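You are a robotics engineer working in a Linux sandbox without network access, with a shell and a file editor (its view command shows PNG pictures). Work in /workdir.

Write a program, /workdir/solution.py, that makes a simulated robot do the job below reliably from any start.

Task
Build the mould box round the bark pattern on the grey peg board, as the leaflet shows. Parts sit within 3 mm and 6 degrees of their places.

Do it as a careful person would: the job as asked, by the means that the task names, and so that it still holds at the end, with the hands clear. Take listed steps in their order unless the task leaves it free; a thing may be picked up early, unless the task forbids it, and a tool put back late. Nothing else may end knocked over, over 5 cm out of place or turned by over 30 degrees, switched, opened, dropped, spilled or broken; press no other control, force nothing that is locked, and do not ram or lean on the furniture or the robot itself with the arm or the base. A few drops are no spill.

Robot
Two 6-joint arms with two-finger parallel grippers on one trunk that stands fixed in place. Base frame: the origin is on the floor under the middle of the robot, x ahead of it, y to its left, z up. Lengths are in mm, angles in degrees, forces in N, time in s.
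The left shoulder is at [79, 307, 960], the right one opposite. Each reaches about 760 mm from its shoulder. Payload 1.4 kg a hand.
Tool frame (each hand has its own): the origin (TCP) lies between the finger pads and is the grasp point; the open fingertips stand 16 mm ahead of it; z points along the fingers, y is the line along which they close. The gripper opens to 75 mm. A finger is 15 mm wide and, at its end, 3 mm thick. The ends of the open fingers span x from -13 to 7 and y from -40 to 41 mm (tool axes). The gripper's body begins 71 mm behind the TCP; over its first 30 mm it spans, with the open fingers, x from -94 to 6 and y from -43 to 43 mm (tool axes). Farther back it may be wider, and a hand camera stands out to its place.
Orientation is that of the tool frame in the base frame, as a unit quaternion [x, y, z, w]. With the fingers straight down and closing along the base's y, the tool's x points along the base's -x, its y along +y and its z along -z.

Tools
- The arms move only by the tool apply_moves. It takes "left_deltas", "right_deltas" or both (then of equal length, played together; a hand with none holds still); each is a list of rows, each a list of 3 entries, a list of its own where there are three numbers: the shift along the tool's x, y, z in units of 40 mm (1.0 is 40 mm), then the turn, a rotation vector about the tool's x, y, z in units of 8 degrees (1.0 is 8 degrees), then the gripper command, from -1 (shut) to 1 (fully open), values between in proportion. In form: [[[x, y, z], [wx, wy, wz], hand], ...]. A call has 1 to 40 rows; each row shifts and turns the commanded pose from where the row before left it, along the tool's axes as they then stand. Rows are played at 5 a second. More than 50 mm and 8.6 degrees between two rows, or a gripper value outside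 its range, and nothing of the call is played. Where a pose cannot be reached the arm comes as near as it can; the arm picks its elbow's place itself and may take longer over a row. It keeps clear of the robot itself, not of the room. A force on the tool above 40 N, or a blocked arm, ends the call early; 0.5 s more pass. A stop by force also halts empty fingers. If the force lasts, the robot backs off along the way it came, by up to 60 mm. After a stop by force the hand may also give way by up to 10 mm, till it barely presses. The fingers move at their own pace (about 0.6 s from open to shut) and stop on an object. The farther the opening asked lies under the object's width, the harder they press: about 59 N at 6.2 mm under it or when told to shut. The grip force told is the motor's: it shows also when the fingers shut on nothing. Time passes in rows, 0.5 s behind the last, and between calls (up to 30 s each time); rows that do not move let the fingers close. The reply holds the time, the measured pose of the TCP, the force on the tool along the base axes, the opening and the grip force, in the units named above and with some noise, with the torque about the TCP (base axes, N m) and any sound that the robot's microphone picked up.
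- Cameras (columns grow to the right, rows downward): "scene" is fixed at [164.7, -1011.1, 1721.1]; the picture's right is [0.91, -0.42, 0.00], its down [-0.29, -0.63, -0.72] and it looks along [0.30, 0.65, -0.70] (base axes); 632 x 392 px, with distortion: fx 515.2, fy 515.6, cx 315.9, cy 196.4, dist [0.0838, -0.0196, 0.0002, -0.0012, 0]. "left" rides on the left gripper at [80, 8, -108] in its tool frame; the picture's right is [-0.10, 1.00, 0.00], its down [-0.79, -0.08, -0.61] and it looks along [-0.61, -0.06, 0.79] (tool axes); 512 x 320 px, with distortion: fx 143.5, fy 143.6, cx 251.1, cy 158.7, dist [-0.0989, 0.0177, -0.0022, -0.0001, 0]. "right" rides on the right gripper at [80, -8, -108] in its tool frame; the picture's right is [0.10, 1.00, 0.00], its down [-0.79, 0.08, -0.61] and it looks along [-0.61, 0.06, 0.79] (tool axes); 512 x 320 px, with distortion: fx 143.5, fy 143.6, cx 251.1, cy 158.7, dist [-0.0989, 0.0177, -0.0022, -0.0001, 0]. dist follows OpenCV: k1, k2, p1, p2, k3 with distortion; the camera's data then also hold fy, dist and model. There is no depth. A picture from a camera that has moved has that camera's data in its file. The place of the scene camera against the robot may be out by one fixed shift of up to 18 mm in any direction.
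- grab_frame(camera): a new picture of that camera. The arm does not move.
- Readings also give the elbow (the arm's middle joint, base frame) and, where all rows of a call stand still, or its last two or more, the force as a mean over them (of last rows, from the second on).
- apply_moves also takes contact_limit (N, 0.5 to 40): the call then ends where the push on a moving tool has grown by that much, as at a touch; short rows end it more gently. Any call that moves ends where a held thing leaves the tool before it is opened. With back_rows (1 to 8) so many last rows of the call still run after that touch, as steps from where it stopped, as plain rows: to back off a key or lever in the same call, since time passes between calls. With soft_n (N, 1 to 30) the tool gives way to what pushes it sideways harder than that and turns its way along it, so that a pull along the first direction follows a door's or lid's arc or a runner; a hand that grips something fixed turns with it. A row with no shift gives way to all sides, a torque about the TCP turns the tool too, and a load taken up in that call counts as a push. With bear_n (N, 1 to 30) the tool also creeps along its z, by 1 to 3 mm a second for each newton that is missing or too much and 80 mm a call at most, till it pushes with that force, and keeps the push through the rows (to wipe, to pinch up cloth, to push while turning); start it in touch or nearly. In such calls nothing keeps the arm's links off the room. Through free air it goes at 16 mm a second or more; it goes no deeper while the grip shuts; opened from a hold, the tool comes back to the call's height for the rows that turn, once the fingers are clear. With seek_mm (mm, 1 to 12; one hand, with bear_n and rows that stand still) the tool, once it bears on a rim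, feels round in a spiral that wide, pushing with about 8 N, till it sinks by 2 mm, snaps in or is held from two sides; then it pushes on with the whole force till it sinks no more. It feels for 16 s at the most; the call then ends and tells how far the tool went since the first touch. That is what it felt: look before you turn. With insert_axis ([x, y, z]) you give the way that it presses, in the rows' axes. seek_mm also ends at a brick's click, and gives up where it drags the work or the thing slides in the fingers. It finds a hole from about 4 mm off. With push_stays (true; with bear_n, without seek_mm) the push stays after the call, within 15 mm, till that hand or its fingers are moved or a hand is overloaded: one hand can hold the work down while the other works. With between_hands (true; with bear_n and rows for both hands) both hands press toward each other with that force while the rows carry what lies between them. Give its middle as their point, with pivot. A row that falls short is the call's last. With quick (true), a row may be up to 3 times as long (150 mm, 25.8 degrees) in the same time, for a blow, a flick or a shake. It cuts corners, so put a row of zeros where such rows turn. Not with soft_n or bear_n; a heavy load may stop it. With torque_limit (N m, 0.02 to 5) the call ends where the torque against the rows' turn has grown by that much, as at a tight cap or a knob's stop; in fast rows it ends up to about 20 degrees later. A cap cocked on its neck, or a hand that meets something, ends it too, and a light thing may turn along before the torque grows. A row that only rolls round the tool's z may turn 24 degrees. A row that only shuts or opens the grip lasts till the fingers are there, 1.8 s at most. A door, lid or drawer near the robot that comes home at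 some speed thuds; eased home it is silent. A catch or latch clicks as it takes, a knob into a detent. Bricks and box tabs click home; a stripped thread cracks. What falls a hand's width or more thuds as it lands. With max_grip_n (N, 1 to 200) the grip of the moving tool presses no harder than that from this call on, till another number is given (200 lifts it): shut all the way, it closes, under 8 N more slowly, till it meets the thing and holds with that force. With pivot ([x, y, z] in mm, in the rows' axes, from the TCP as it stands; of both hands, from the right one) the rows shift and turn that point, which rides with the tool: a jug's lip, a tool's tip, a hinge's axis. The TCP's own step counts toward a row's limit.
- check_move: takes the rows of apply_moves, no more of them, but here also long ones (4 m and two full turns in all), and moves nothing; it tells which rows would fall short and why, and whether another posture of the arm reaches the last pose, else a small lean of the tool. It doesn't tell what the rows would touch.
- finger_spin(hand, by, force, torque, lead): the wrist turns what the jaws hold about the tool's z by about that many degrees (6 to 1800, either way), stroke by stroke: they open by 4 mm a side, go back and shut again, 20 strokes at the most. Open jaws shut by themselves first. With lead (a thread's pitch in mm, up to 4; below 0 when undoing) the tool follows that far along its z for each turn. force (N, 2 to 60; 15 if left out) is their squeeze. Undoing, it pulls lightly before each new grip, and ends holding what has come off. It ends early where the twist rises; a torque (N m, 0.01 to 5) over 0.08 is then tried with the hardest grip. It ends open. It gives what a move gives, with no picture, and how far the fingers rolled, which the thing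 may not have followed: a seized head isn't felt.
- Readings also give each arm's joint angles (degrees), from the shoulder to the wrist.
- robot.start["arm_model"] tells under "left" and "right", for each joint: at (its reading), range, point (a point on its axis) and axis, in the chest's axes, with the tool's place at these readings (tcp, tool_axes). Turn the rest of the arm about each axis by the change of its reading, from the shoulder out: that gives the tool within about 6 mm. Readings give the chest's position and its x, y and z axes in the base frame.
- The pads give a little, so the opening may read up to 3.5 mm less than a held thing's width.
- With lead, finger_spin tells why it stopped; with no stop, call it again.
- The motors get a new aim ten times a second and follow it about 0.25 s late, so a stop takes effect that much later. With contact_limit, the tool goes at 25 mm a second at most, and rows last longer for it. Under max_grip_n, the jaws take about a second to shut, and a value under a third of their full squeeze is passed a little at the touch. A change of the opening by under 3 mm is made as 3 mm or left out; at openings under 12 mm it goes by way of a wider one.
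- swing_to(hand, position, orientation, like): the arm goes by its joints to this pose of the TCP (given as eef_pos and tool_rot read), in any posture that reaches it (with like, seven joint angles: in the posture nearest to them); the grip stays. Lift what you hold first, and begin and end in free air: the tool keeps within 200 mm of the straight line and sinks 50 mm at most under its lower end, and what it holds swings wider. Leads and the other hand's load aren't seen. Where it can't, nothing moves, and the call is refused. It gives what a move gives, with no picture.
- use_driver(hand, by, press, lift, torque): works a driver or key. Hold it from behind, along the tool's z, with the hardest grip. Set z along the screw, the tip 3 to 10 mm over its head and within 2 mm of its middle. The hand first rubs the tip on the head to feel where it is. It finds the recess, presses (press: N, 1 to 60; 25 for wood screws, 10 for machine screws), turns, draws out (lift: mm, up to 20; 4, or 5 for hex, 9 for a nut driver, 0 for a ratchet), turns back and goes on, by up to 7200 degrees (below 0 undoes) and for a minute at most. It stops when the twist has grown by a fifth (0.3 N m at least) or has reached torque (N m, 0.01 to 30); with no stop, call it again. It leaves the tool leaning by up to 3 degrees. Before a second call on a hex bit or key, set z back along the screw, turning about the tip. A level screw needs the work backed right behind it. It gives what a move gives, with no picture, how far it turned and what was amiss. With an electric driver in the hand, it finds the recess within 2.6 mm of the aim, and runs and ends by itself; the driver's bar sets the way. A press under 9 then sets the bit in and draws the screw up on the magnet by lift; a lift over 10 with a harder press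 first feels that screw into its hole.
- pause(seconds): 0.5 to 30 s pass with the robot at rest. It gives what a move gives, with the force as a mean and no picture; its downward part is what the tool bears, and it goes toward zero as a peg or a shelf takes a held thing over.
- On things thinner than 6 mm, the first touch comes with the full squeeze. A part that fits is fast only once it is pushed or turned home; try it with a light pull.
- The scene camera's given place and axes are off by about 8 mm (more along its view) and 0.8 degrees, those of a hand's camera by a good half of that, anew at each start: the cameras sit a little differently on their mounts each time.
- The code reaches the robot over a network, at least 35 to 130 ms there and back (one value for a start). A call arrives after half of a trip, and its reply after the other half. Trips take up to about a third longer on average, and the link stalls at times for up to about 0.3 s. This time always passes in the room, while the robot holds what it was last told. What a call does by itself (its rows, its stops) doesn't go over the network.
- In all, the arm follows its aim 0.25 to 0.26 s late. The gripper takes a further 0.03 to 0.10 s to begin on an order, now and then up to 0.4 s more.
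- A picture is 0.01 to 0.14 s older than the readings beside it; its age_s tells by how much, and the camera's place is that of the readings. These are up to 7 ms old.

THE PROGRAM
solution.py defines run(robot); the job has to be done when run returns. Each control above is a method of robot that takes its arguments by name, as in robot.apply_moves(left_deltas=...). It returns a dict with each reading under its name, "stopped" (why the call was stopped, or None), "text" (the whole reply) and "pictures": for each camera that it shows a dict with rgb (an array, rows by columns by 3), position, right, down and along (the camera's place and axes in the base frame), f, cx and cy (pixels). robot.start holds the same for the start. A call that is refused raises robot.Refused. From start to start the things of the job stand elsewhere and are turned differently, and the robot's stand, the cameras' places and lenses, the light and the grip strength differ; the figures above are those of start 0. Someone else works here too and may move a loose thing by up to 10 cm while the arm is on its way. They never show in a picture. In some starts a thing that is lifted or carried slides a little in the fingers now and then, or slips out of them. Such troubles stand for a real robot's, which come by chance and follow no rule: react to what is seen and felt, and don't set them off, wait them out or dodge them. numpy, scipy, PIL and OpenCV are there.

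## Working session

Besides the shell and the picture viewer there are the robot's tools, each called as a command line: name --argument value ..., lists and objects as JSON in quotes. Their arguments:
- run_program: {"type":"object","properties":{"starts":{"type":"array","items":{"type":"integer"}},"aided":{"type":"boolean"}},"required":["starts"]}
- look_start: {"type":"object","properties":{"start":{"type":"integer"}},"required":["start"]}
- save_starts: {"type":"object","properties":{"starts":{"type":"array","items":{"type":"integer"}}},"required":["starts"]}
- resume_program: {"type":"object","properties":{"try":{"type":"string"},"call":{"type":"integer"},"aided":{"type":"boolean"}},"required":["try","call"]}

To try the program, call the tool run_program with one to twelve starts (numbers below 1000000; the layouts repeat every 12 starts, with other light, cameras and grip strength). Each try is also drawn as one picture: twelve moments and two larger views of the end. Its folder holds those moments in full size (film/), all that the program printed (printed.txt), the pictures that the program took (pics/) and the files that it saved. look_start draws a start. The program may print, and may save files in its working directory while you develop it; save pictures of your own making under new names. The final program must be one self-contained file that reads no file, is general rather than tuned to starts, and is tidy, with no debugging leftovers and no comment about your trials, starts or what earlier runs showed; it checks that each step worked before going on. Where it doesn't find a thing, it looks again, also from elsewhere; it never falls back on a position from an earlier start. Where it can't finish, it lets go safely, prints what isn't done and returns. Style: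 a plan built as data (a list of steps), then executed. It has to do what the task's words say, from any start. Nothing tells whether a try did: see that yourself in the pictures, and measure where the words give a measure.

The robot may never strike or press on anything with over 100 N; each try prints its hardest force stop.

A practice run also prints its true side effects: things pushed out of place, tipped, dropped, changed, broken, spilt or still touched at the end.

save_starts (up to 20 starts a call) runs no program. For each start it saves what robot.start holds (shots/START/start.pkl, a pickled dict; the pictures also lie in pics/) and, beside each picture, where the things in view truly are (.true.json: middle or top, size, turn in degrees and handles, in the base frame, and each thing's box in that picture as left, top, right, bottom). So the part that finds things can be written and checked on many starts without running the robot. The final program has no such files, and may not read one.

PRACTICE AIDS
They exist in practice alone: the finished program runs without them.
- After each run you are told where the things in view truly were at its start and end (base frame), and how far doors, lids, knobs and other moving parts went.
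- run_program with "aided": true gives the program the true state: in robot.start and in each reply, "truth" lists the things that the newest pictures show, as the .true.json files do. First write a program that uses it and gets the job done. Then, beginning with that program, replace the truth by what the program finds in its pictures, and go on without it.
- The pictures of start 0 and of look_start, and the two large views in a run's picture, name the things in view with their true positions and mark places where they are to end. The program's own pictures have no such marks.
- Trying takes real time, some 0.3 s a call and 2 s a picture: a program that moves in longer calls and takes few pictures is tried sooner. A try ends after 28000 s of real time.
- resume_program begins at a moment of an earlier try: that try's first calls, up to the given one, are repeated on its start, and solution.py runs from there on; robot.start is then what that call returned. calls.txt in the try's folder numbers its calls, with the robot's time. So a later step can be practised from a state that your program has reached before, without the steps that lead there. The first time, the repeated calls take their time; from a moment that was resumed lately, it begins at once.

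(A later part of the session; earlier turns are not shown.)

```bash
cd /workdir && cat src/g_planning.py src/i_traffic.py
```

```text
# -------------------------------------------------------------------------- planning

X, Y, Z = np.eye(3)


class Part:
    """How a kind of part is taken and seated.

    sites: (point, closing direction, width, how far the TCP stays back from the point, cost).
    turn: the least turn about z that leaves it fit for its seat; grasps of one family differ only by such turns.
    depth: how far it sinks into its seat.  play: how closely the seat holds it.
    sides: how it can be set down.  flip: the pose that is as good upside down, if there is one.
    """

    def __init__(self, sites, turn, depth, play, sides=SIDES, flip=None):
        self.depth, self.play, self.sides = depth, play, sides
        self.same = np.array([pose(turn=rz(angle)) @ T for T in [EYE, flip][:1 + (flip is not None)]
                              for angle in range(0, 360, turn)])
        grasps, families = [], {}
        for (point, closing, width, back, cost), side, angle in product(sites, (1, -1), range(0, 360, 5)):
            y = side * closing
            z = twist(np.r_[0, 0, 0, y * angle])[:3, :3] @ np.cross(y, X if y[2] else Z)
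            grasp = pose(point - back * z, np.c_[np.cross(y, z), y, z])
            family = min(map(tuple, np.rint(self.same @ grasp * 96.7).reshape(-1, 16).tolist()))
            grasps.append((grasp, width, cost, families.setdefault(family, len(grasps))))
        self.grasps, self.widths, self.costs, self.families = map(np.array, zip(*grasps))


def pin_part(head):
    sites = [((0, 0, z), rz(a)[:, 1], head, back, cost) for a in range(0, 180, 15)
             for z, back, cost in ((60, 3, 0), (61, 8, 0.4), (64, 8, 1.2), (60, 12, 1.6))]
    return Part(sites, 15, PIN_NECK, [1.2, 1.2, 1, 2, 2, 30], sides=SIDES[2:4])


def wall_part(faces, edges, flip=None):
    sites = [((x, 0, z), Y, 9, 0, abs(x) / 30 + abs(z - 34) / 12) for x, z in faces]
    sites += [((x, 0, 31), Z, 62, back, 3 + back / 10 + abs(x) / 30) for x in edges for back in (13.5, 16)]
    return Part(sites, 180, 66, [0.7, 0.4, 0.15, 0.5, 0.15, 0.5], flip=flip)


PARTS = {
    "pattern": Part([((0, 0, z), Y, 52, 16, z / 5 - 1) for z in (4.5, 6, 8)], 180, 8, [0.6, 0.6, 0.2, 0.3, 0.3, 1]),
    "post": Part([((0, 0, z), axis, 30, back, (abs(z - 36) + back) / 14) for axis in (X, Y)
                  for z, back in ((36, 0), (50, 0), (57, 0), (57, 6), (46, 6), (33, 6), (20, 6))],
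                 360, 22, [0.35, 0.35, 0.15, 0.25, 0.25, 1.3]),
    "notched wall": wall_part([(0, 34), (0, 45), (0, 50), (-22, 53), (22, 53), (-24, 36), (24, 36)], (-27, 27)),
    "long wall": wall_part(product((-30, 0, 30), (8, 15, 31, 47, 54)), (-25, 0, 25), pose([0, 0, 62], rx(180))),
    "bridge": Part([((x, 0, z), Y, 24, 10, abs(x) / 30 + z / 5 - 2) for x in (-50, -25, 0, 25, 50)
                    for z in (11, 13)], 180, 8, [1.2, 0.7, 0.3, 0.4, 0.2, 0.5]),
    "sprue pin": pin_part(21.5),
    "vent pin": pin_part(13.5),
}
PEG_HANDLES = Part([((x, y, 37), axis, 10, back, back / 8) for x, y in PEGS for axis in (X, Y) for back in (6, 9)], 360, 0, None)
ROOM_TO_TAKE, ROOM_TO_LEAVE, DETOUR, FOOT_RADIUS = 22, 14, 5, 100


@cache
def hand_points(hand, opening):
    """Points on the hand in the tool's frame, and the room each of them needs."""
    fingers, opening = [], min(opening, FULL_OPENING)
    for z in (16, 11, 5, -2, -10, -20, -30, -42, -56, -70):
        thick = np.interp(-z, -FINGER_OUTER[:, 2], FINGER_OUTER[:, 1])
        for x, y in product(np.linspace(z - 20, 7, 3 + (20 - z) // 10), (0, thick)):
            fingers += [(x, side * (opening / 2 + y), z, 0 if z > -15 else 2) for side in (-1, 1)]
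    body = np.r_[box_points([[-94, -48, -100], [6, 48, -71]], 14), box_points([[-74, -30, -200], [-14, 30, -100]], 20)]
    camera = apply(camera_mount(hand), [0, 0, -14])
    stalk = np.linspace(camera, [-14, 0, -140], 5)
    points = np.r_[fingers, np.c_[body, np.full(len(body), 7)], np.c_[stalk, [26, 14, 14, 14, 14]]]
    return points[:, :3], points[:, 3]


def arm_points(arm, joints):
    """Points on a whole arm, and the room each of them needs."""
    (_, upper, elbow, fore, wrist, _), _, tool = joint_frames(arm.hand, joints)
    links = np.r_[np.linspace(upper, elbow, 7), np.linspace(elbow, fore, 7), [wrist]]
    points, needs = hand_points(arm.hand, FULL_OPENING)
    return np.r_[links, apply(tool, points)[::-3]], np.r_[np.full(len(links), 50), needs[::-3] + 8]


def posture_cost(arm, tools, rise):
    """How awkward tool poses are; endless where the arm cannot get there from the rise above."""
    above = tools.copy()
    above[..., 2, 3] += rise
    margin = np.minimum(arm.margin(tools), arm.margin(above))
    pitch = np.arctan2(-tools[..., 2, 0], -tools[..., 2, 2]) / DEG
    cost = np.where(pitch > 15, (pitch - 15) / 25, (15 - pitch) / 22) ** 2 + 12 / np.maximum(margin, 1)
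    return np.where((margin > 3) & (tools[..., 2, 2] < -0.4), cost, np.inf)


@dataclass
class Move:
    """One grasp of a thing by one arm, and the pose that it takes the thing to."""
    cost: float
    thing: Thing = None
    arm: Arm = None
    grasp: np.ndarray = None
    width: float = None
    family: int = None
    target: np.ndarray = None
    seats: bool = False


NO_MOVE = Move(199)


def cheapest(moves):
    return min(moves + [NO_MOVE], key=lambda move: move.cost)


class Planner:
    """Chooses grasps; where no single one serves, the part is set down and taken anew."""

    def __init__(self, world, arms, bare):
        self.world, self.arms, self.table, self.bare = world, arms, world.table, bare
        self.standing = [(thing, world.pose(thing)) for thing in world.things if thing.stands]
        self.free_room = cache(self.free_room)

    def with_parts(self, kind_and_poses):
        """A planner for the time when these parts stand there too."""
        planner = copy(self)
        planner.standing = self.standing + [(Thing(kind, None), T) for kind, T in kind_and_poses]
        return planner

    def crowding(self, move, T, spare):
        """The cost of the little room round the hand as it comes down on the thing at T."""
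        tool = T @ move.grasp
        points, needs = hand_points(move.arm.hand, move.width + spare)
        tips = hand_points(move.arm.hand, move.width + 4)[0][points[:, 2] > 0]
        points = np.concatenate([apply(tool, points), apply(raised(tool, 22), points), apply(raised(tool, 1), tips)])
        needs = np.r_[needs, needs, np.zeros(len(tips))]
        room = points[:, 2] - needs - self.table
        low = room < 125
        points, needs, room = points[low], needs[low], room.min() + 1
        for thing, place in [(move.thing, T)] + [item for item in self.standing if item[0] is not move.thing]:
            if room > 2 and len(points) and norm(place[:2, 3] - tool[:2, 3]) < 280:
                room = min(room, (distance(points, place, thing.shape.boxes) - needs).min() + 3 * (place is T))
        return np.inf if room < 2 else 5 / min(room, 10) - 0.5

    def grasps(self, thing, T, rise, spare, most=350):
        """The grasps of a thing at T that an arm reaches with room to spare, the best first."""
        part, moves = PARTS.get(thing.kind, PEG_HANDLES), []
        tools = T @ part.grasps
        level = abs(tools[:, 2, 1]) < abs(tools[:, 2, 1]).min() + 0.15
        for arm in self.arms:
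            costs = np.where(level, posture_cost(arm, tools, rise) + part.costs / 2, np.inf)
            moves += [Move(costs[g], thing, arm, part.grasps[g], part.widths[g], part.families[g])
                      for g in np.argsort(costs)[:most] if costs[g] < 16]
        for move in moves:
            move.cost += self.crowding(move, T, spare)
        return sorted((move for move in moves if move.cost < np.inf), key=lambda move: move.cost)

    def takes(self, thing):
        return self.grasps(thing, self.world.pose(thing), 30, ROOM_TO_TAKE)

    def leaves(self, thing, seat):
        return self.grasps(thing, seat, PARTS[thing.kind].depth + 10, ROOM_TO_LEAVE)

    def route(self, takes, leaves, seat):
        """The best first move from these ways to take a thing to these ways to seat it."""
        if not takes or not leaves:
            return NO_MOVE
        best = {(leave.arm, leave.family): leave for leave in reversed(leaves)}
        moves = [replace(take, cost=take.cost + leave.cost, target=seat @ leave.grasp @ inv(take.grasp), seats=True)
                 for take in takes if (leave := best.get((take.arm, take.family)))]
        if cheapest(moves).cost > takes[0].cost + leaves[0].cost + DETOUR + 3:
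            moves += self.detours(takes, leaves)
        return cheapest(moves)

    def next_move(self, things, seats):
        """Pairs things of one kind with open seats, and begins with the pair that the others would hinder most."""
        takes, leaves = [self.takes(thing) for thing in things], [self.leaves(things[0], seat) for seat in seats]
        moves = [[self.route(take, leave, seat) for leave, seat in zip(leaves, seats)] for take in takes]
        ranked = []
        for t, s in zip(*linear_sum_assignment([[move.cost for move in row] for row in moves])):
            if moves[t][s] is not NO_MOVE:
                later = self.with_parts([(things[t].kind, seat) for seat in seats if seat is not seats[s]])
                before = takes[t][0].cost + leaves[s][0].cost
                after = cheapest(later.takes(things[t])).cost + cheapest(later.leaves(things[t], seats[s])).cost
                ranked.append((before - after + moves[t][s].cost / 10, moves[t][s]))
        return min(ranked + [(np.inf, NO_MOVE)], key=lambda item: item[0])[1]

    def onward(self, held, seats, may_seat):
        """Where a thing can go as it is now held: to one of the seats, or else to the table for a new grasp."""
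        part, held = PARTS[held.thing.kind], replace(held, cost=0, grasp=inv(held.thing.local), seats=False)
        move = cheapest([replace(held, target=T, seats=True, cost=self.crowding(held, T, ROOM_TO_LEAVE)
                                 + posture_cost(held.arm, T @ held.grasp, part.depth + 10))
                         for seat in seats for T in seat @ part.same if may_seat])
        leaves = [leave for seat in seats for leave in self.leaves(held.thing, seat)]
        if move.cost > 16 and leaves:
            move = cheapest([move] + self.detours([held], leaves))
        return self.put_aside(held) if move is NO_MOVE else move

    def put_aside(self, held):
        """The easiest way to set a held thing down on the table: on one of its sides, or else as it hangs."""
        sides = LOOKS[held.thing.kind].sides + (self.world.pose(held.thing)[:3, :3],)
        stages, room = zip(*(self.free_spots(held.thing.shape, side, 4) for side in sides))
        places, costs = np.concatenate(stages), self.stage_costs([held], stages)[0] + np.concatenate(room[:-1] + (room[-1] + 40,))
        return cheapest([replace(held, target=places[k], cost=costs[k] + self.crowding(held, places[k], ROOM_TO_LEAVE))
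                         for k in np.argsort(costs)[:40]])

    def detours(self, takes, leaves):
        """Good first moves by way of the table; a part that has fallen over may need three such stops."""
        thing = takes[0].thing
        part, standing = PARTS[thing.kind], upright(self.world.pose(thing))
        sides = part.sides[:1] if standing and upright(part.sides[0]) else part.sides
        stages, room = zip(*(self.free_spots(thing.shape, side, 2 if len(sides) == 1 else 4) for side in sides))
        places, room = np.concatenate(stages), np.concatenate(room) + DETOUR
        best = {(leave.arm, leave.family): leave for leave in sorted(leaves, key=lambda leave: -leave.cost)}
        nexts = [replace(leave, thing=thing, grasp=part.grasps[leave.family]) for leave in best.values()]
        onward = self.stage_costs(nexts, stages) + [[move.cost] for move in nexts]
        if not standing:
            turns = [Move(part.costs[g], thing, arm, part.grasps[g], part.widths[g])
                     for arm in self.arms for g in np.unique(part.families)[::2]]
            there, further = self.stage_costs(turns, stages) + [[move.cost / 2] for move in turns], onward
            for _ in range(2):
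                further = np.r_[onward, there + (there + further.min(0) + room).min(1, initial=np.inf)[:, None]]
            nexts, onward = nexts + turns, further
        there = self.stage_costs(takes, stages) + [[move.cost] for move in takes]
        total, moves = there.min(0) + onward.min(0) + room, []
        for k in np.argsort(total)[:1500]:
            if len(moves) > 30 or total[k] == np.inf:
                break
            take, after = takes[there[:, k].argmin()], nexts[onward[:, k].argmin()]
            cost = total[k] + self.crowding(take, places[k], ROOM_TO_LEAVE) + self.crowding(after, places[k], ROOM_TO_TAKE)
            moves += [replace(take, cost=cost, target=places[k])] * bool(cost < np.inf)
        return moves

    def stage_costs(self, moves, stages):
        """How awkward each grasp is at each of the poses, which come in one group for each side."""
        def costs(move, places):
            points, needs = hand_points(move.arm.hand, move.width + ROOM_TO_TAKE)
            tools = places @ move.grasp
            if len(tools) and abs(tools[0, 2, 1]) < 0.15 and (apply(tools[0], points)[:, 2] - needs).min() > self.table + 1:
                return posture_cost(move.arm, tools, 35)
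            return np.full(len(tools), np.inf)

        return np.array([np.concatenate([costs(move, places) for places in stages]) for move in moves], np.float32)

    def free_room(self):
        """A grid on the table, and the distance from each of its points to anything but bare table."""
        grid = np.stack(np.meshgrid(np.arange(260, 640, 10.0), np.arange(-420, 260, 10.0), [self.table]), -1)[:, :, 0]
        points = grid.reshape(-1, 3)
        free = self.bare(points)
        for thing, T in self.standing:
            free &= np.min([distance(points + z * UP, T, thing.shape.boxes) for z in (8, 30)], 0) > 6
        return grid, 10 * cv2.distanceTransform(np.pad(free.reshape(grid.shape[:2]), 1).astype(np.uint8), cv2.DIST_L2, 5)

    def free_spots(self, shape, side, stride):
        """Poses on the table with room round a part on that side, and a cost for little room or a narrow stand."""
        grid, room = self.free_room()
        spots = grid[::stride, ::stride][room[1:-1:stride, 1:-1:stride] > 20]
        rest, size = shape.resting(side)
        places = np.reshape([pose(p, rz(yaw)) @ rest for p in spots for yaw in range(0, 360, 15)], (-1, 4, 4))
        body = np.einsum("kij,nj->kni", places[:, :2, :3], shape.skin[::3]) + places[:, None, :2, 3]
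        cells = np.clip(np.rint((body - grid[0, 0, :2]) / 10).astype(int) + 1, 0, np.array(room.shape[::-1]) - 1)
        gap = room[cells[..., 1], cells[..., 0]].min(1)
        return places[gap > 15], 40 / gap[gap > 15] + size[2] / size[:2].min() / 6

    def seat_grasps(self, board, wanted):
        """For each wanted seat: the tool poses, in the board's frame, that have room there, their costs and their rise."""
        planner, found, frame = copy(self), [], inv(self.world.pose(board))
        planner.standing = [item for item in self.standing if item[0] in self.world.assembly(board)[0]]
        for kind, seats in wanted:
            part, thing = PARTS[kind], Thing(kind, None)
            for seat in seats:
                tools = seat @ part.grasps
                usable = np.nonzero((tools[:, 2, 2] < -0.4) & (abs(tools[:, 2, 1]) < 0.15))[0]
                costs = [planner.crowding(Move(0, thing, self.arms[0], part.grasps[g], part.widths[g]), seat, ROOM_TO_LEAVE)
                         for g in usable]
                found.append((frame @ tools[usable], costs + part.costs[usable] / 2, part.depth + 10))
            planner = planner.with_parts([(kind, seat) for seat in seats])
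        return found

    def berth(self, board, wanted):
        """Where the board should stand for the hands to reach its seats: where it is, or within 45 mm and 26 degrees."""
        now, grasps = self.world.pose(board), self.seat_grasps(board, wanted)
        outline = board.shape.skin[board.shape.skin[:, 2] < 5]
        others = [item for item in self.standing if item[0] not in self.world.assembly(board)[0]]

        def hardest(T):
            return max([min((posture_cost(arm, T @ tools, rise) + costs).min() for arm in self.arms)
                        for tools, costs, rise in grasps], default=0)

        def has_room(T):
            swept = np.concatenate([apply(between(now, T, part), outline) for part in (0.33, 0.67, 1)])
            new = swept[distance(swept, now, board.shape.boxes) > 22] - 3 * UP
            return (all(distance(swept + 5 * UP, place, thing.shape.boxes).min() > 7 for thing, place in others)
                    and (not len(new) or self.bare(new).mean() > 0.8))

        if hardest(now) < 5.5:
            return now
        options = [(hardest(T) + shift / 35 + abs(turn) / 16, T)
                   for shift, way, turn in product((0, 22, 34, 44), range(0, 360, 20), (-26, -20, -13, 0, 13, 20, 26))
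                   for T in [pose(now[:3, 3] + shift * rz(way)[:, 0], rz(turn) @ now[:3, :3])] if shift or not way]
        return next((T for cost, T in sorted(options, key=lambda option: option[0]) if cost < 20 and has_room(T)), now)

    def handle(self, board, berth):
        """The grasp of a peg by which the board follows most readily to its berth."""
        now = self.world.pose(board)
        (*shift, _, _, _, turn), moves = untwist(inv(now) @ berth), []
        for move in self.takes(board):
            x, y = move.grasp[:2, 3]
            lever = (FOOT_RADIUS ** 2 * turn * DEG - x * shift[1] + y * shift[0]) / norm([*shift, FOOT_RADIUS * turn * DEG])
            moves.append(replace(move, target=berth, cost=move.cost + abs(lever) / 12 + posture_cost(move.arm, berth @ move.grasp, 30)))
        return cheapest(moves)


# ---------------------------------------------------------------------- moving about

PARK = {"right": pose([250, -400, 1030], downward(0, 15)), "left": pose([260, 340, 1030], downward(0, 15))}
OPEN_AIR = np.array([[170, -540, 0], [630, 300, 1300]])
WATCH_POSES = np.array([pose([x, y, 0], downward(yaw, pitch)) for x, y, yaw, pitch
                        in product(range(210, 561, 35), range(-460, 261, 35), range(-150, 151, 25), (0, 25))])


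class Traffic:
    """Keeps the arms above the things and out of each other's way: one works, the other is parked or watches."""

    def __init__(self, eyes):
        self.eyes, self.world, self.arms = eyes, eyes.world, eyes.arms
        self.worker = self.watcher = None

    @property
    def on_duty(self):
        return [arm for arm in (self.worker, self.watcher) if arm]

    def headroom(self, arm):
        """A function of the tool's pose: how far the hand and its load are above everything else."""
        world = self.world
        top = max([apply(world.pose(thing), thing.shape.corners)[:, 2].max() for thing in world.things if thing.stands]
                  + [world.table + 75])
        points, needs = hand_points(arm.hand, FULL_OPENING)
        if arm.load:
            points, needs = np.r_[points, apply(arm.load.local, arm.load.shape.corners)], np.r_[needs, np.full(8, 10)]
        return lambda tool: (apply(tool, points)[:, 2] - needs).min() - top - 22

    def rise(self, arm):
        missing = -self.headroom(arm)(arm.tool)
        if missing > 4:
            arm.line(arm.eased(raised(arm.tool, missing)))

    def park(self, arm):
        self.rise(arm)
        arm.swing(PARK[arm.hand], self.headroom(arm))

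    def clear_for(self, arm):
        """Parks whichever arm would be in this one's way."""
        if self.watcher:
            self.park(self.watcher)
            self.watcher = None
        if self.worker not in (None, arm):
            self.park(self.worker)
        self.worker = arm

    def travel(self, arm, goal):
        """Brings the hand over the goal, above everything."""
        self.clear_for(arm)
        self.rise(arm)
        room = self.headroom(arm)
        arm.swing(arm.eased(raised(goal, max(0, -room(goal)))), room)

    def watch(self, tools):
        """Brings the other hand to where it sees the worker's load from the side, clear of these poses of the worker."""
        worker, world = self.worker, self.world
        arm = next(arm for arm in self.arms if arm is not worker)
        room, load = self.headroom(arm), apply(tools[0] @ worker.load.local, worker.load.shape.corners)
        poses = WATCH_POSES[norm(WATCH_POSES[:, :2, 3] - load.mean(0)[:2]) < 330]
        poses[:, 2, 3] = -min(room(T) for T in WATCH_POSES[:2])
        poses = poses[arm.margin(poses) > 6]
        cameras = poses @ world.mount(arm.hand)
        rays = load - cameras[:, None, :3, 3]
        shown = next(view for view in self.eyes.views if view.arm is arm).shows(rays @ cameras[:, :3, :3])[1].mean(1)
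        side_on = np.minimum(abs(unit(rays.mean(1)) @ tools[0][:3, 1]), 0.8)
        worth = shown ** 2 * side_on * (250 / np.maximum(norm(rays.mean(1)), 200)) ** 2
        others, keep = map(np.concatenate, zip(*(arm_points(worker, worker.joints_for(T)) for T in tools + [worker.tool])))

        def is_clear(joints):
            points, needs = arm_points(arm, joints)
            return (norm(points[:, None] - others) - needs[:, None] - keep).min() > 30

        for T in poses[np.argsort(-worth)[:np.sum(worth > 0.08)]]:
            hand = apply(T, hand_points(arm.hand, FULL_OPENING)[0])
            if ((hand > OPEN_AIR[0]) & (hand < OPEN_AIR[1])).all() and all(map(is_clear, np.linspace(arm.joints_for(T), arm.joints, 7))):
                self.watcher, arm.grip = arm, 1.0
                arm.swing(T, room)
                return
```

```bash
cd /workdir && cat src/j_job.py
```

```text
# -------------------------------------------------------------------------- building

# For each kind of part: what it sits on, and its poses there.
SEATS = {
    "pattern": ("board", [pose([0, 0, BOARD_TOP])]),
    "post": ("board", [pose([*peg, BOARD_TOP], rz(90 * k)) for k, peg in enumerate(PEGS)]),
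    "notched wall": ("board", [pose([x, 0, BOARD_TOP], rz(90)) for x in (-70, 70)]),
    "long wall": ("board", [pose([0, y, BOARD_TOP]) for y in (-50, 50)]),
    "bridge": ("board", [pose([0, 0, BOARD_TOP + NOTCH_BOTTOM - LUG])]),
    "sprue pin": ("bridge", [pose([SPRUE_HOLE, 0, 21 - PIN_NECK])]),
    "vent pin": ("bridge", [pose([VENT_HOLE, 0, 21 - PIN_NECK])]),
}
# Where the hands look over the table from: x, y, z, yaw and pitch.
SURVEY = {"right": [(320, -130, 950, 10, 0), (390, -40, 950, 75, 15), (500, -130, 940, -15, 22), (580, -290, 940, 10, 28),
                    (380, -280, 950, 50, 0), (320, -480, 950, -10, 0), (500, -490, 940, -35, 22), (410, -230, 940, -70, 15)],
          "left": [(330, 110, 950, -10, 0), (390, 30, 950, -85, 15), (520, 80, 940, -10, 28), (540, 230, 950, -10, 24),
                   (350, 250, 960, -30, 0), (410, 160, 950, 50, 15)]}
AIMS = [(0, 0)] * 3 + [(1, 0), (-1, 0), (0, 1), (0, -1), (1.5, 1.5), (-1.5, -1.5), (1.5, -1.5), (-1.5, 1.5)]
SQUEEZE = np.diag(np.square([0, 0.3, 0, 0.4, 0, 0.4]))


class Stuck(Exception):
    """There is no way to go on."""


def differs(A, B, shift, turn):
    change = untwist(inv(A) @ B)
    return norm(change[:3]) > shift or norm(change[3:]) > turn


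class Builder:
    """The plan's actions.  Each returns True if it has nothing left to do, and else makes one move."""

    def __init__(self, robot):
        self.world = World()
        for kind, looks in LOOKS.items():
            for _ in range(looks.count):
                self.world.add(kind)
        self.arms = [Arm(robot, self.world, hand) for hand in SIDE]
        self.eyes = Eyes(robot, self.world, self.arms)
        self.finder, self.traffic, self.board = Finder(self.eyes), Traffic(self.eyes), self.world.things[0]
        self.calibrated, self.given_up = [], set()
        self.held, self.jammed, self.inspected = None, False, False
        self.berth, self.drags = EYE, 0

    def planner(self):
        return Planner(self.world, self.arms, self.eyes.bare)

    # ---- looking

    def tour(self, stops, *focus):
        """Takes a picture at each stop; gives the views, and what each of them shows."""
        views, seen = [], []
        for arm, goal in stops:
            self.traffic.travel(arm, goal)
            seen.append(self.eyes.look([arm], *focus))
            views.append(self.eyes.views[-1])
        return views, seen

    def stops_round(self, thing):
        point = apply(self.world.pose(thing), thing.shape.middle)
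        arm = self.held.arm if self.held else min(self.arms, key=lambda arm: norm(point - shoulder(arm.hand)))
        yaws = heading(point - shoulder(arm.hand)) + np.array([-65, 0, 65])
        places = [np.clip(point - 80 * rz(yaw)[:, 0], [250, -520, 890], [590, 250, 890]) for yaw in yaws]
        return [(arm, pose(place, downward(yaw, 8))) for place, yaw in zip(places, yaws)]

    def stops_over_table(self, shift):
        return [(arm, pose(np.add(stop[:3], shift), downward(*stop[3:]))) for arm in self.arms for stop in SURVEY[arm.hand]]

    def missing(self):
        return [thing for thing in self.world.things if thing.lost and thing not in self.given_up]

    def find(self):
        """Looks for what is missing: round where it was, then all over the table, then from other places."""
        if not self.missing():
            return True
        known, views = [thing for thing in self.missing() if thing.votes is not None], []
        rounds = [[stop for thing in known for stop in self.stops_round(thing)],
                  self.stops_over_table((0, 0, 0)), self.stops_over_table((-35, 40, -25))]
        for stops in filter(len, rounds):
            views += self.tour(stops)[0]
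            for arm in self.arms:
                if arm not in self.calibrated and self.finder.calibrate([view for view in views if view.arm is arm], self.board):
                    self.calibrated.append(arm)
                    self.finder.refine([view for view in views if view.arm in self.calibrated], self.board)
            for kind in LOOKS if len(self.calibrated) == len(self.arms) else ():
                hints = [self.world.pose(thing) for thing in known if thing.kind == kind and thing.lost]
                seats = self.open_seats(kind) if hints and kind in SEATS else []
                self.finder.find(views, kind, hints + seats, fallen=bool(hints) or stops is rounds[-1])
            if not self.missing():
                return False
        self.given_up.update(self.missing())

    def expect(self, *things):
        """Looks with the working hand, and with the watching one; fails unless the things are about where they should be."""
        seen = self.eyes.look(self.traffic.on_duty, self.board, *things)
        for thing in things:
            if thing.lost or seen.get(thing) is False:
                thing.lost = not thing.held
                raise Failure(f"the {thing.kind} is not where it was")

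    def inspect(self):
        """Looks at the box from three sides; a part that does not show in its seat has to be found again."""
        if self.inspected:
            return True
        parts = [thing for thing in self.world.of_kind(*SEATS) if thing.kind != "pattern"]  # the box hides the pattern
        looks = self.tour(self.stops_round(self.board), self.board, *parts)[1]
        self.inspected = True
        for thing in parts:
            verdicts = [seen.get(thing) for seen in looks]
            unseen = verdicts.count(False) > 1 and True not in verdicts
            if unseen or not self.sits(thing, self.world.pose(thing.parent) @ thing.seat):
                thing.seat, thing.lost = None, True

    # ---- taking and leaving

    def grasp(self, move):
        arm, thing, world = move.arm, move.thing, self.world
        planned = world.pose(thing) @ move.grasp

        def tool(height):
            goal = world.pose(thing) @ move.grasp
            if differs(planned, goal, 15, 10) and "pin" not in thing.kind or differs(planned, goal, 15, 45):
                raise Failure(f"the {thing.kind} does not lie as it seemed to")
            return raised(goal, height)

        self.traffic.clear_for(arm)
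        arm.grip = grip_for(move.width + ROOM_TO_TAKE)
        self.traffic.travel(arm, planned)
        self.expect(thing)
        arm.line(arm.eased(tool(38)))
        self.expect(thing)
        arm.line(tool(2), step=10)
        arm.settle(tool(0), within=0.9, upward=0.7)
        arm.open_to(0)
        if not move.width - 4.5 < arm.opening < move.width + 2:
            arm.open_to(move.width + ROOM_TO_TAKE)
            thing.lost = True
            raise Failure(f"the fingers did not close on the {thing.kind}")

    def pick(self, move):
        """Takes a thing up; the pads centre it and line it up, the rest stays as it stood."""
        arm, thing = move.arm, move.thing
        self.grasp(move)
        off = untwist(self.world.relative(thing, arm)[0] @ move.grasp) * [1, 0, 1, 0, 1, 0]
        local = twist(off) @ inv(move.grasp)
        self.world.put(thing, arm.tool @ local, seen_from(local, in_hand(1.0, 0.9) + SQUEEZE), arm)
        arm.load, self.held, self.jammed = thing, move, False
        arm.line(raised(arm.tool, 30), step=6)
        self.expect(thing)

    def release(self, T, parent=None):
        """Lets go of the held thing, which comes to rest at T."""
        arm, thing = self.held.arm, self.held.thing
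        arm.relax()
        arm.open_to(arm.opening + ROOM_TO_LEAVE)
        arm.load, self.held, self.inspected = None, None, False
        self.world.put(thing, T, [1, 1, 2, 1, 1, 1.5], parent)
        arm.line(arm.eased(raised(arm.tool, 40)), step=8)
        self.expect(thing)

    def insert(self, base, seat):
        """Lowers the held part into a seat of the base; where it meets the rim, it looks and aims anew."""
        arm, thing, world = self.held.arm, self.held.thing, self.world
        mouth, planned = PARTS[thing.kind].depth, inv(thing.local)

        def tool(height, aside=(0, 0)):
            return world.pose(base) @ shifted(seat, [*aside, height]) @ inv(thing.local)

        def check():
            self.expect(self.board, base, thing)
            if differs(planned, inv(thing.local), 4, 4 if "pin" not in thing.kind else 8):
                raise Failure(f"the {thing.kind} has slid in the fingers")

        def sinks_to(height, aside):
            arm.line(tool(height, aside), step=4, learn=False)
            return (inv(seat) @ world.relative(thing, base)[0])[2, 3] < max(height + 6, 3.5 if mouth < 30 else 8)

        self.traffic.travel(arm, tool(mouth + 10))
        self.traffic.watch([tool(mouth + 7), tool(0)])
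        check()
        for aside in AIMS:
            arm.line(tool(mouth + 7, aside), step=8)
            check()
            arm.line(tool(mouth + 4, aside), step=8)
            arm.settle(tool(mouth + 4, aside), thing.local[:3, 3])
            went_in = all(sinks_to(height, aside) for height in [mouth - d for d in (11, 26) if d < mouth] + [-9])
            world.loosen(self.board, on_table(0.4, 0.2))
            world.loosen(thing, self.eyes.slack(thing, 0.5))
            if went_in:
                return self.release(world.pose(base) @ seat, base)
            self.eyes.look(self.traffic.on_duty, thing, self.board)
            arm.relax()
        self.jammed = True
        raise Failure(f"the {thing.kind} does not go in")

    def set_down(self, target):
        """Lowers the held thing till the table bears it; from higher up if it is not seen where it should hang."""
        arm, thing = self.held.arm, self.held.thing
        planned = inv(thing.local)
        self.traffic.travel(arm, target @ planned)
        self.traffic.watch([raised(target @ planned, 40), target @ planned])
        self.eyes.look(self.traffic.on_duty, thing)
        if differs(planned, inv(thing.local), 4, 8):
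            raise Failure(f"the {thing.kind} has slid in the fingers")
        goal, clear = target @ inv(thing.local), 45 if thing.misses else 5
        arm.line(raised(goal, clear + 1), step=10)
        arm.settle(raised(goal, clear), thing.local[:3, 3], within=1.0)
        for height in range(clear - 11, -30, -10):
            arm.line(raised(goal, height), step=3, learn=False)
            if arm.tool[2, 3] > goal[2, 3] + height + 3.5:
                break
        self.release(shifted(target, (self.world.pose(thing) - target)[:3, 3] * [1, 1, 0]))

    def recover(self):
        """After a failure: finds out whether the held thing is still in the fingers."""
        for arm in self.arms:
            if arm.adrift:
                arm.anchor()
        if self.held:
            arm, thing = self.held.arm, self.held.thing
            arm.send([], rest=3)
            if arm.opening < self.held.width - 4.5:
                self.world.put(thing, self.world.pose(thing), np.ones(6))
                arm.load, self.held, thing.lost = None, None, True
                self.traffic.rise(arm)
                arm.open_to(FULL_OPENING)

    # ---- bringing the board within reach

    def draw_near(self):
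        now = self.world.pose(self.board)
        if not self.held and not self.drags and differs(self.berth, now, 12, 6):
            wanted = [(kind, self.open_seats(kind)) for kind, (base, _) in SEATS.items() if base == "board"]
            self.berth, self.drags = self.planner().berth(self.board, wanted), 4
        if self.drags > 1 and differs(self.berth, now, 4, 2):
            self.drags -= 1
            move = self.planner().handle(self.board, self.berth)
            if move is not NO_MOVE:
                return self.drag(move)
        if self.drags:
            self.berth, self.drags = now, 0
        return True

    def drag(self, move):
        """Draws the board over the table by a peg, a short way at a time."""
        arm, board, world = move.arm, self.board, self.world
        self.grasp(move)
        try:
            for _ in range(12):
                now, before = world.pose(board), arm.tool
                if not differs(move.target, now, 2, 1):
                    break
                rest = untwist(inv(now) @ move.target)
                part = min(1, 14 / norm([*rest[:2], 1.5 * rest[5]]))
                arm.line(between(now, move.target, part) @ move.grasp, step=4, learn=False)
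                T = arm.tool @ inv(before) @ now
                world.put(board, pose([*T[:2, 3], world.table], rz(heading(T[:3, 0]))), on_table(2.5, 2))
                self.expect(board)
        finally:
            arm.relax()
            arm.open_to(move.width + ROOM_TO_TAKE)
            world.loosen(board, on_table(1.5, 1))
        self.traffic.rise(arm)
        self.expect(board)

    # ---- mounting

    def open_seats(self, kind):
        base, seats = SEATS[kind]
        taken = [thing.seat[:3, 3] for thing in self.world.of_kind(kind) if thing.seat is not None]
        return [self.world.pose(self.world.of_kind(base)[0]) @ seat for seat in seats
                if not any(norm(seat[:2, 3] - other[:2]) < 5 for other in taken)]

    def sits(self, thing, seat):
        middle, T = pose(thing.shape.middle), self.world.pose(thing)
        off = untwist(inv(seat @ middle) @ T @ middle)
        return norm(off[:3]) < 3.5 and norm(off[3:5]) < 5 and abs(off[5]) < 4 + PARTS[thing.kind].play[5]

    def mount(self, kind):
        """Brings the parts of a kind into their seats, in any order."""
        world, part = self.world, PARTS[kind]
        base = world.of_kind(SEATS[kind][0])[0]
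        loose = [thing for thing in world.of_kind(kind) if thing.seat is None and thing.stands]
        for thing, seat in product(loose, self.open_seats(kind)):
            T = min(seat @ part.same, key=lambda T: norm(untwist(inv(T) @ world.pose(thing))[3:]))
            if self.sits(thing, T):
                world.put(thing, world.pose(thing), [1, 1, 1.5, 0.7, 0.7, 1.2], base)
                world.fasten(thing, inv(world.pose(base)) @ T, part.play)
        loose, seats = [thing for thing in loose if thing.seat is None], self.open_seats(kind)
        if not seats:
            return True
        if not base.stands or not loose and not self.held:
            raise Stuck(f"a {kind if base.stands else base.kind} cannot be found")
        frame = inv(world.pose(base))
        if self.held:
            sure = not self.jammed and self.held.thing.misses < 3 and self.held.thing.kind == kind
            move = self.planner().onward(self.held, self.open_seats(self.held.thing.kind), sure)
        else:
            in_the_way = [thing for thing in loose if distance(world.pose(thing)[None, :3, 3], world.pose(self.board),
                                                               self.board.shape.bulk[None] + [[0, 0, 0], [0, 0, 99]]) < 0]
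            move = self.planner().next_move(in_the_way or loose, seats)
        if move is NO_MOVE:
            raise Stuck(f"no hand can bring the {kind} to its place")
        if not self.held:
            self.pick(move)
        if not move.seats:
            self.set_down(move.target)
        else:
            self.insert(base, frame @ move.target)

    def finish(self):
        """Sets down what is still held, and takes the hands away."""
        for _ in range(3):
            try:
                self.recover()
                if self.held:
                    move = self.planner().onward(self.held, [], False)
                    if move is not NO_MOVE:
                        self.set_down(move.target)
                return self.traffic.clear_for(None)
            except Failure as failure:
                print(failure)


# -------------------------------------------------------------------------- the plan


@dataclass
class Step:
    name: str
    action: object
    arguments: tuple = ()


PLAN = [
    Step("find the board and the parts", Builder.find),
    Step("have the board within reach", Builder.draw_near),
    Step("set the bark pattern on its pins", Builder.mount, ("pattern",)),
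    Step("set the four posts on their pegs", Builder.mount, ("post",)),
    Step("slide the notched walls into the grooves", Builder.mount, ("notched wall",)),
    Step("slide the long walls into the grooves", Builder.mount, ("long wall",)),
    Step("lay the bridge in the notches", Builder.mount, ("bridge",)),
    Step("put the sprue pin in the red hole", Builder.mount, ("sprue pin",)),
    Step("put the vent pin in the yellow hole", Builder.mount, ("vent pin",)),
    Step("check the box from three sides", Builder.inspect),
]
MOST_MOVES = 90


def execute(plan, builder):
    """Always works on the first step that is not done, so a step that comes undone is taken up again."""
    left, failed = plan, False
    for _ in range(MOST_MOVES):
        try:
            if failed:
                builder.recover()
            left, failed = plan, False
            while left[0].action(builder, *left[0].arguments):
                left = left[1:]
                if not left:
                    return left
        except Failure as failure:
            print(f"Trying again: {failure}.")
            failed = True
        except Stuck as reason:
            print(f"Stopping: {reason}.")
            break
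    return left


def run(robot):
    builder = Builder(robot)
    for arm in builder.arms:
        arm.swing(PARK[arm.hand])
    left = execute(PLAN, builder)
    builder.finish()
    print("Not done: " + "; ".join(step.name for step in left) + "." if left else "The mould box is built.")
```

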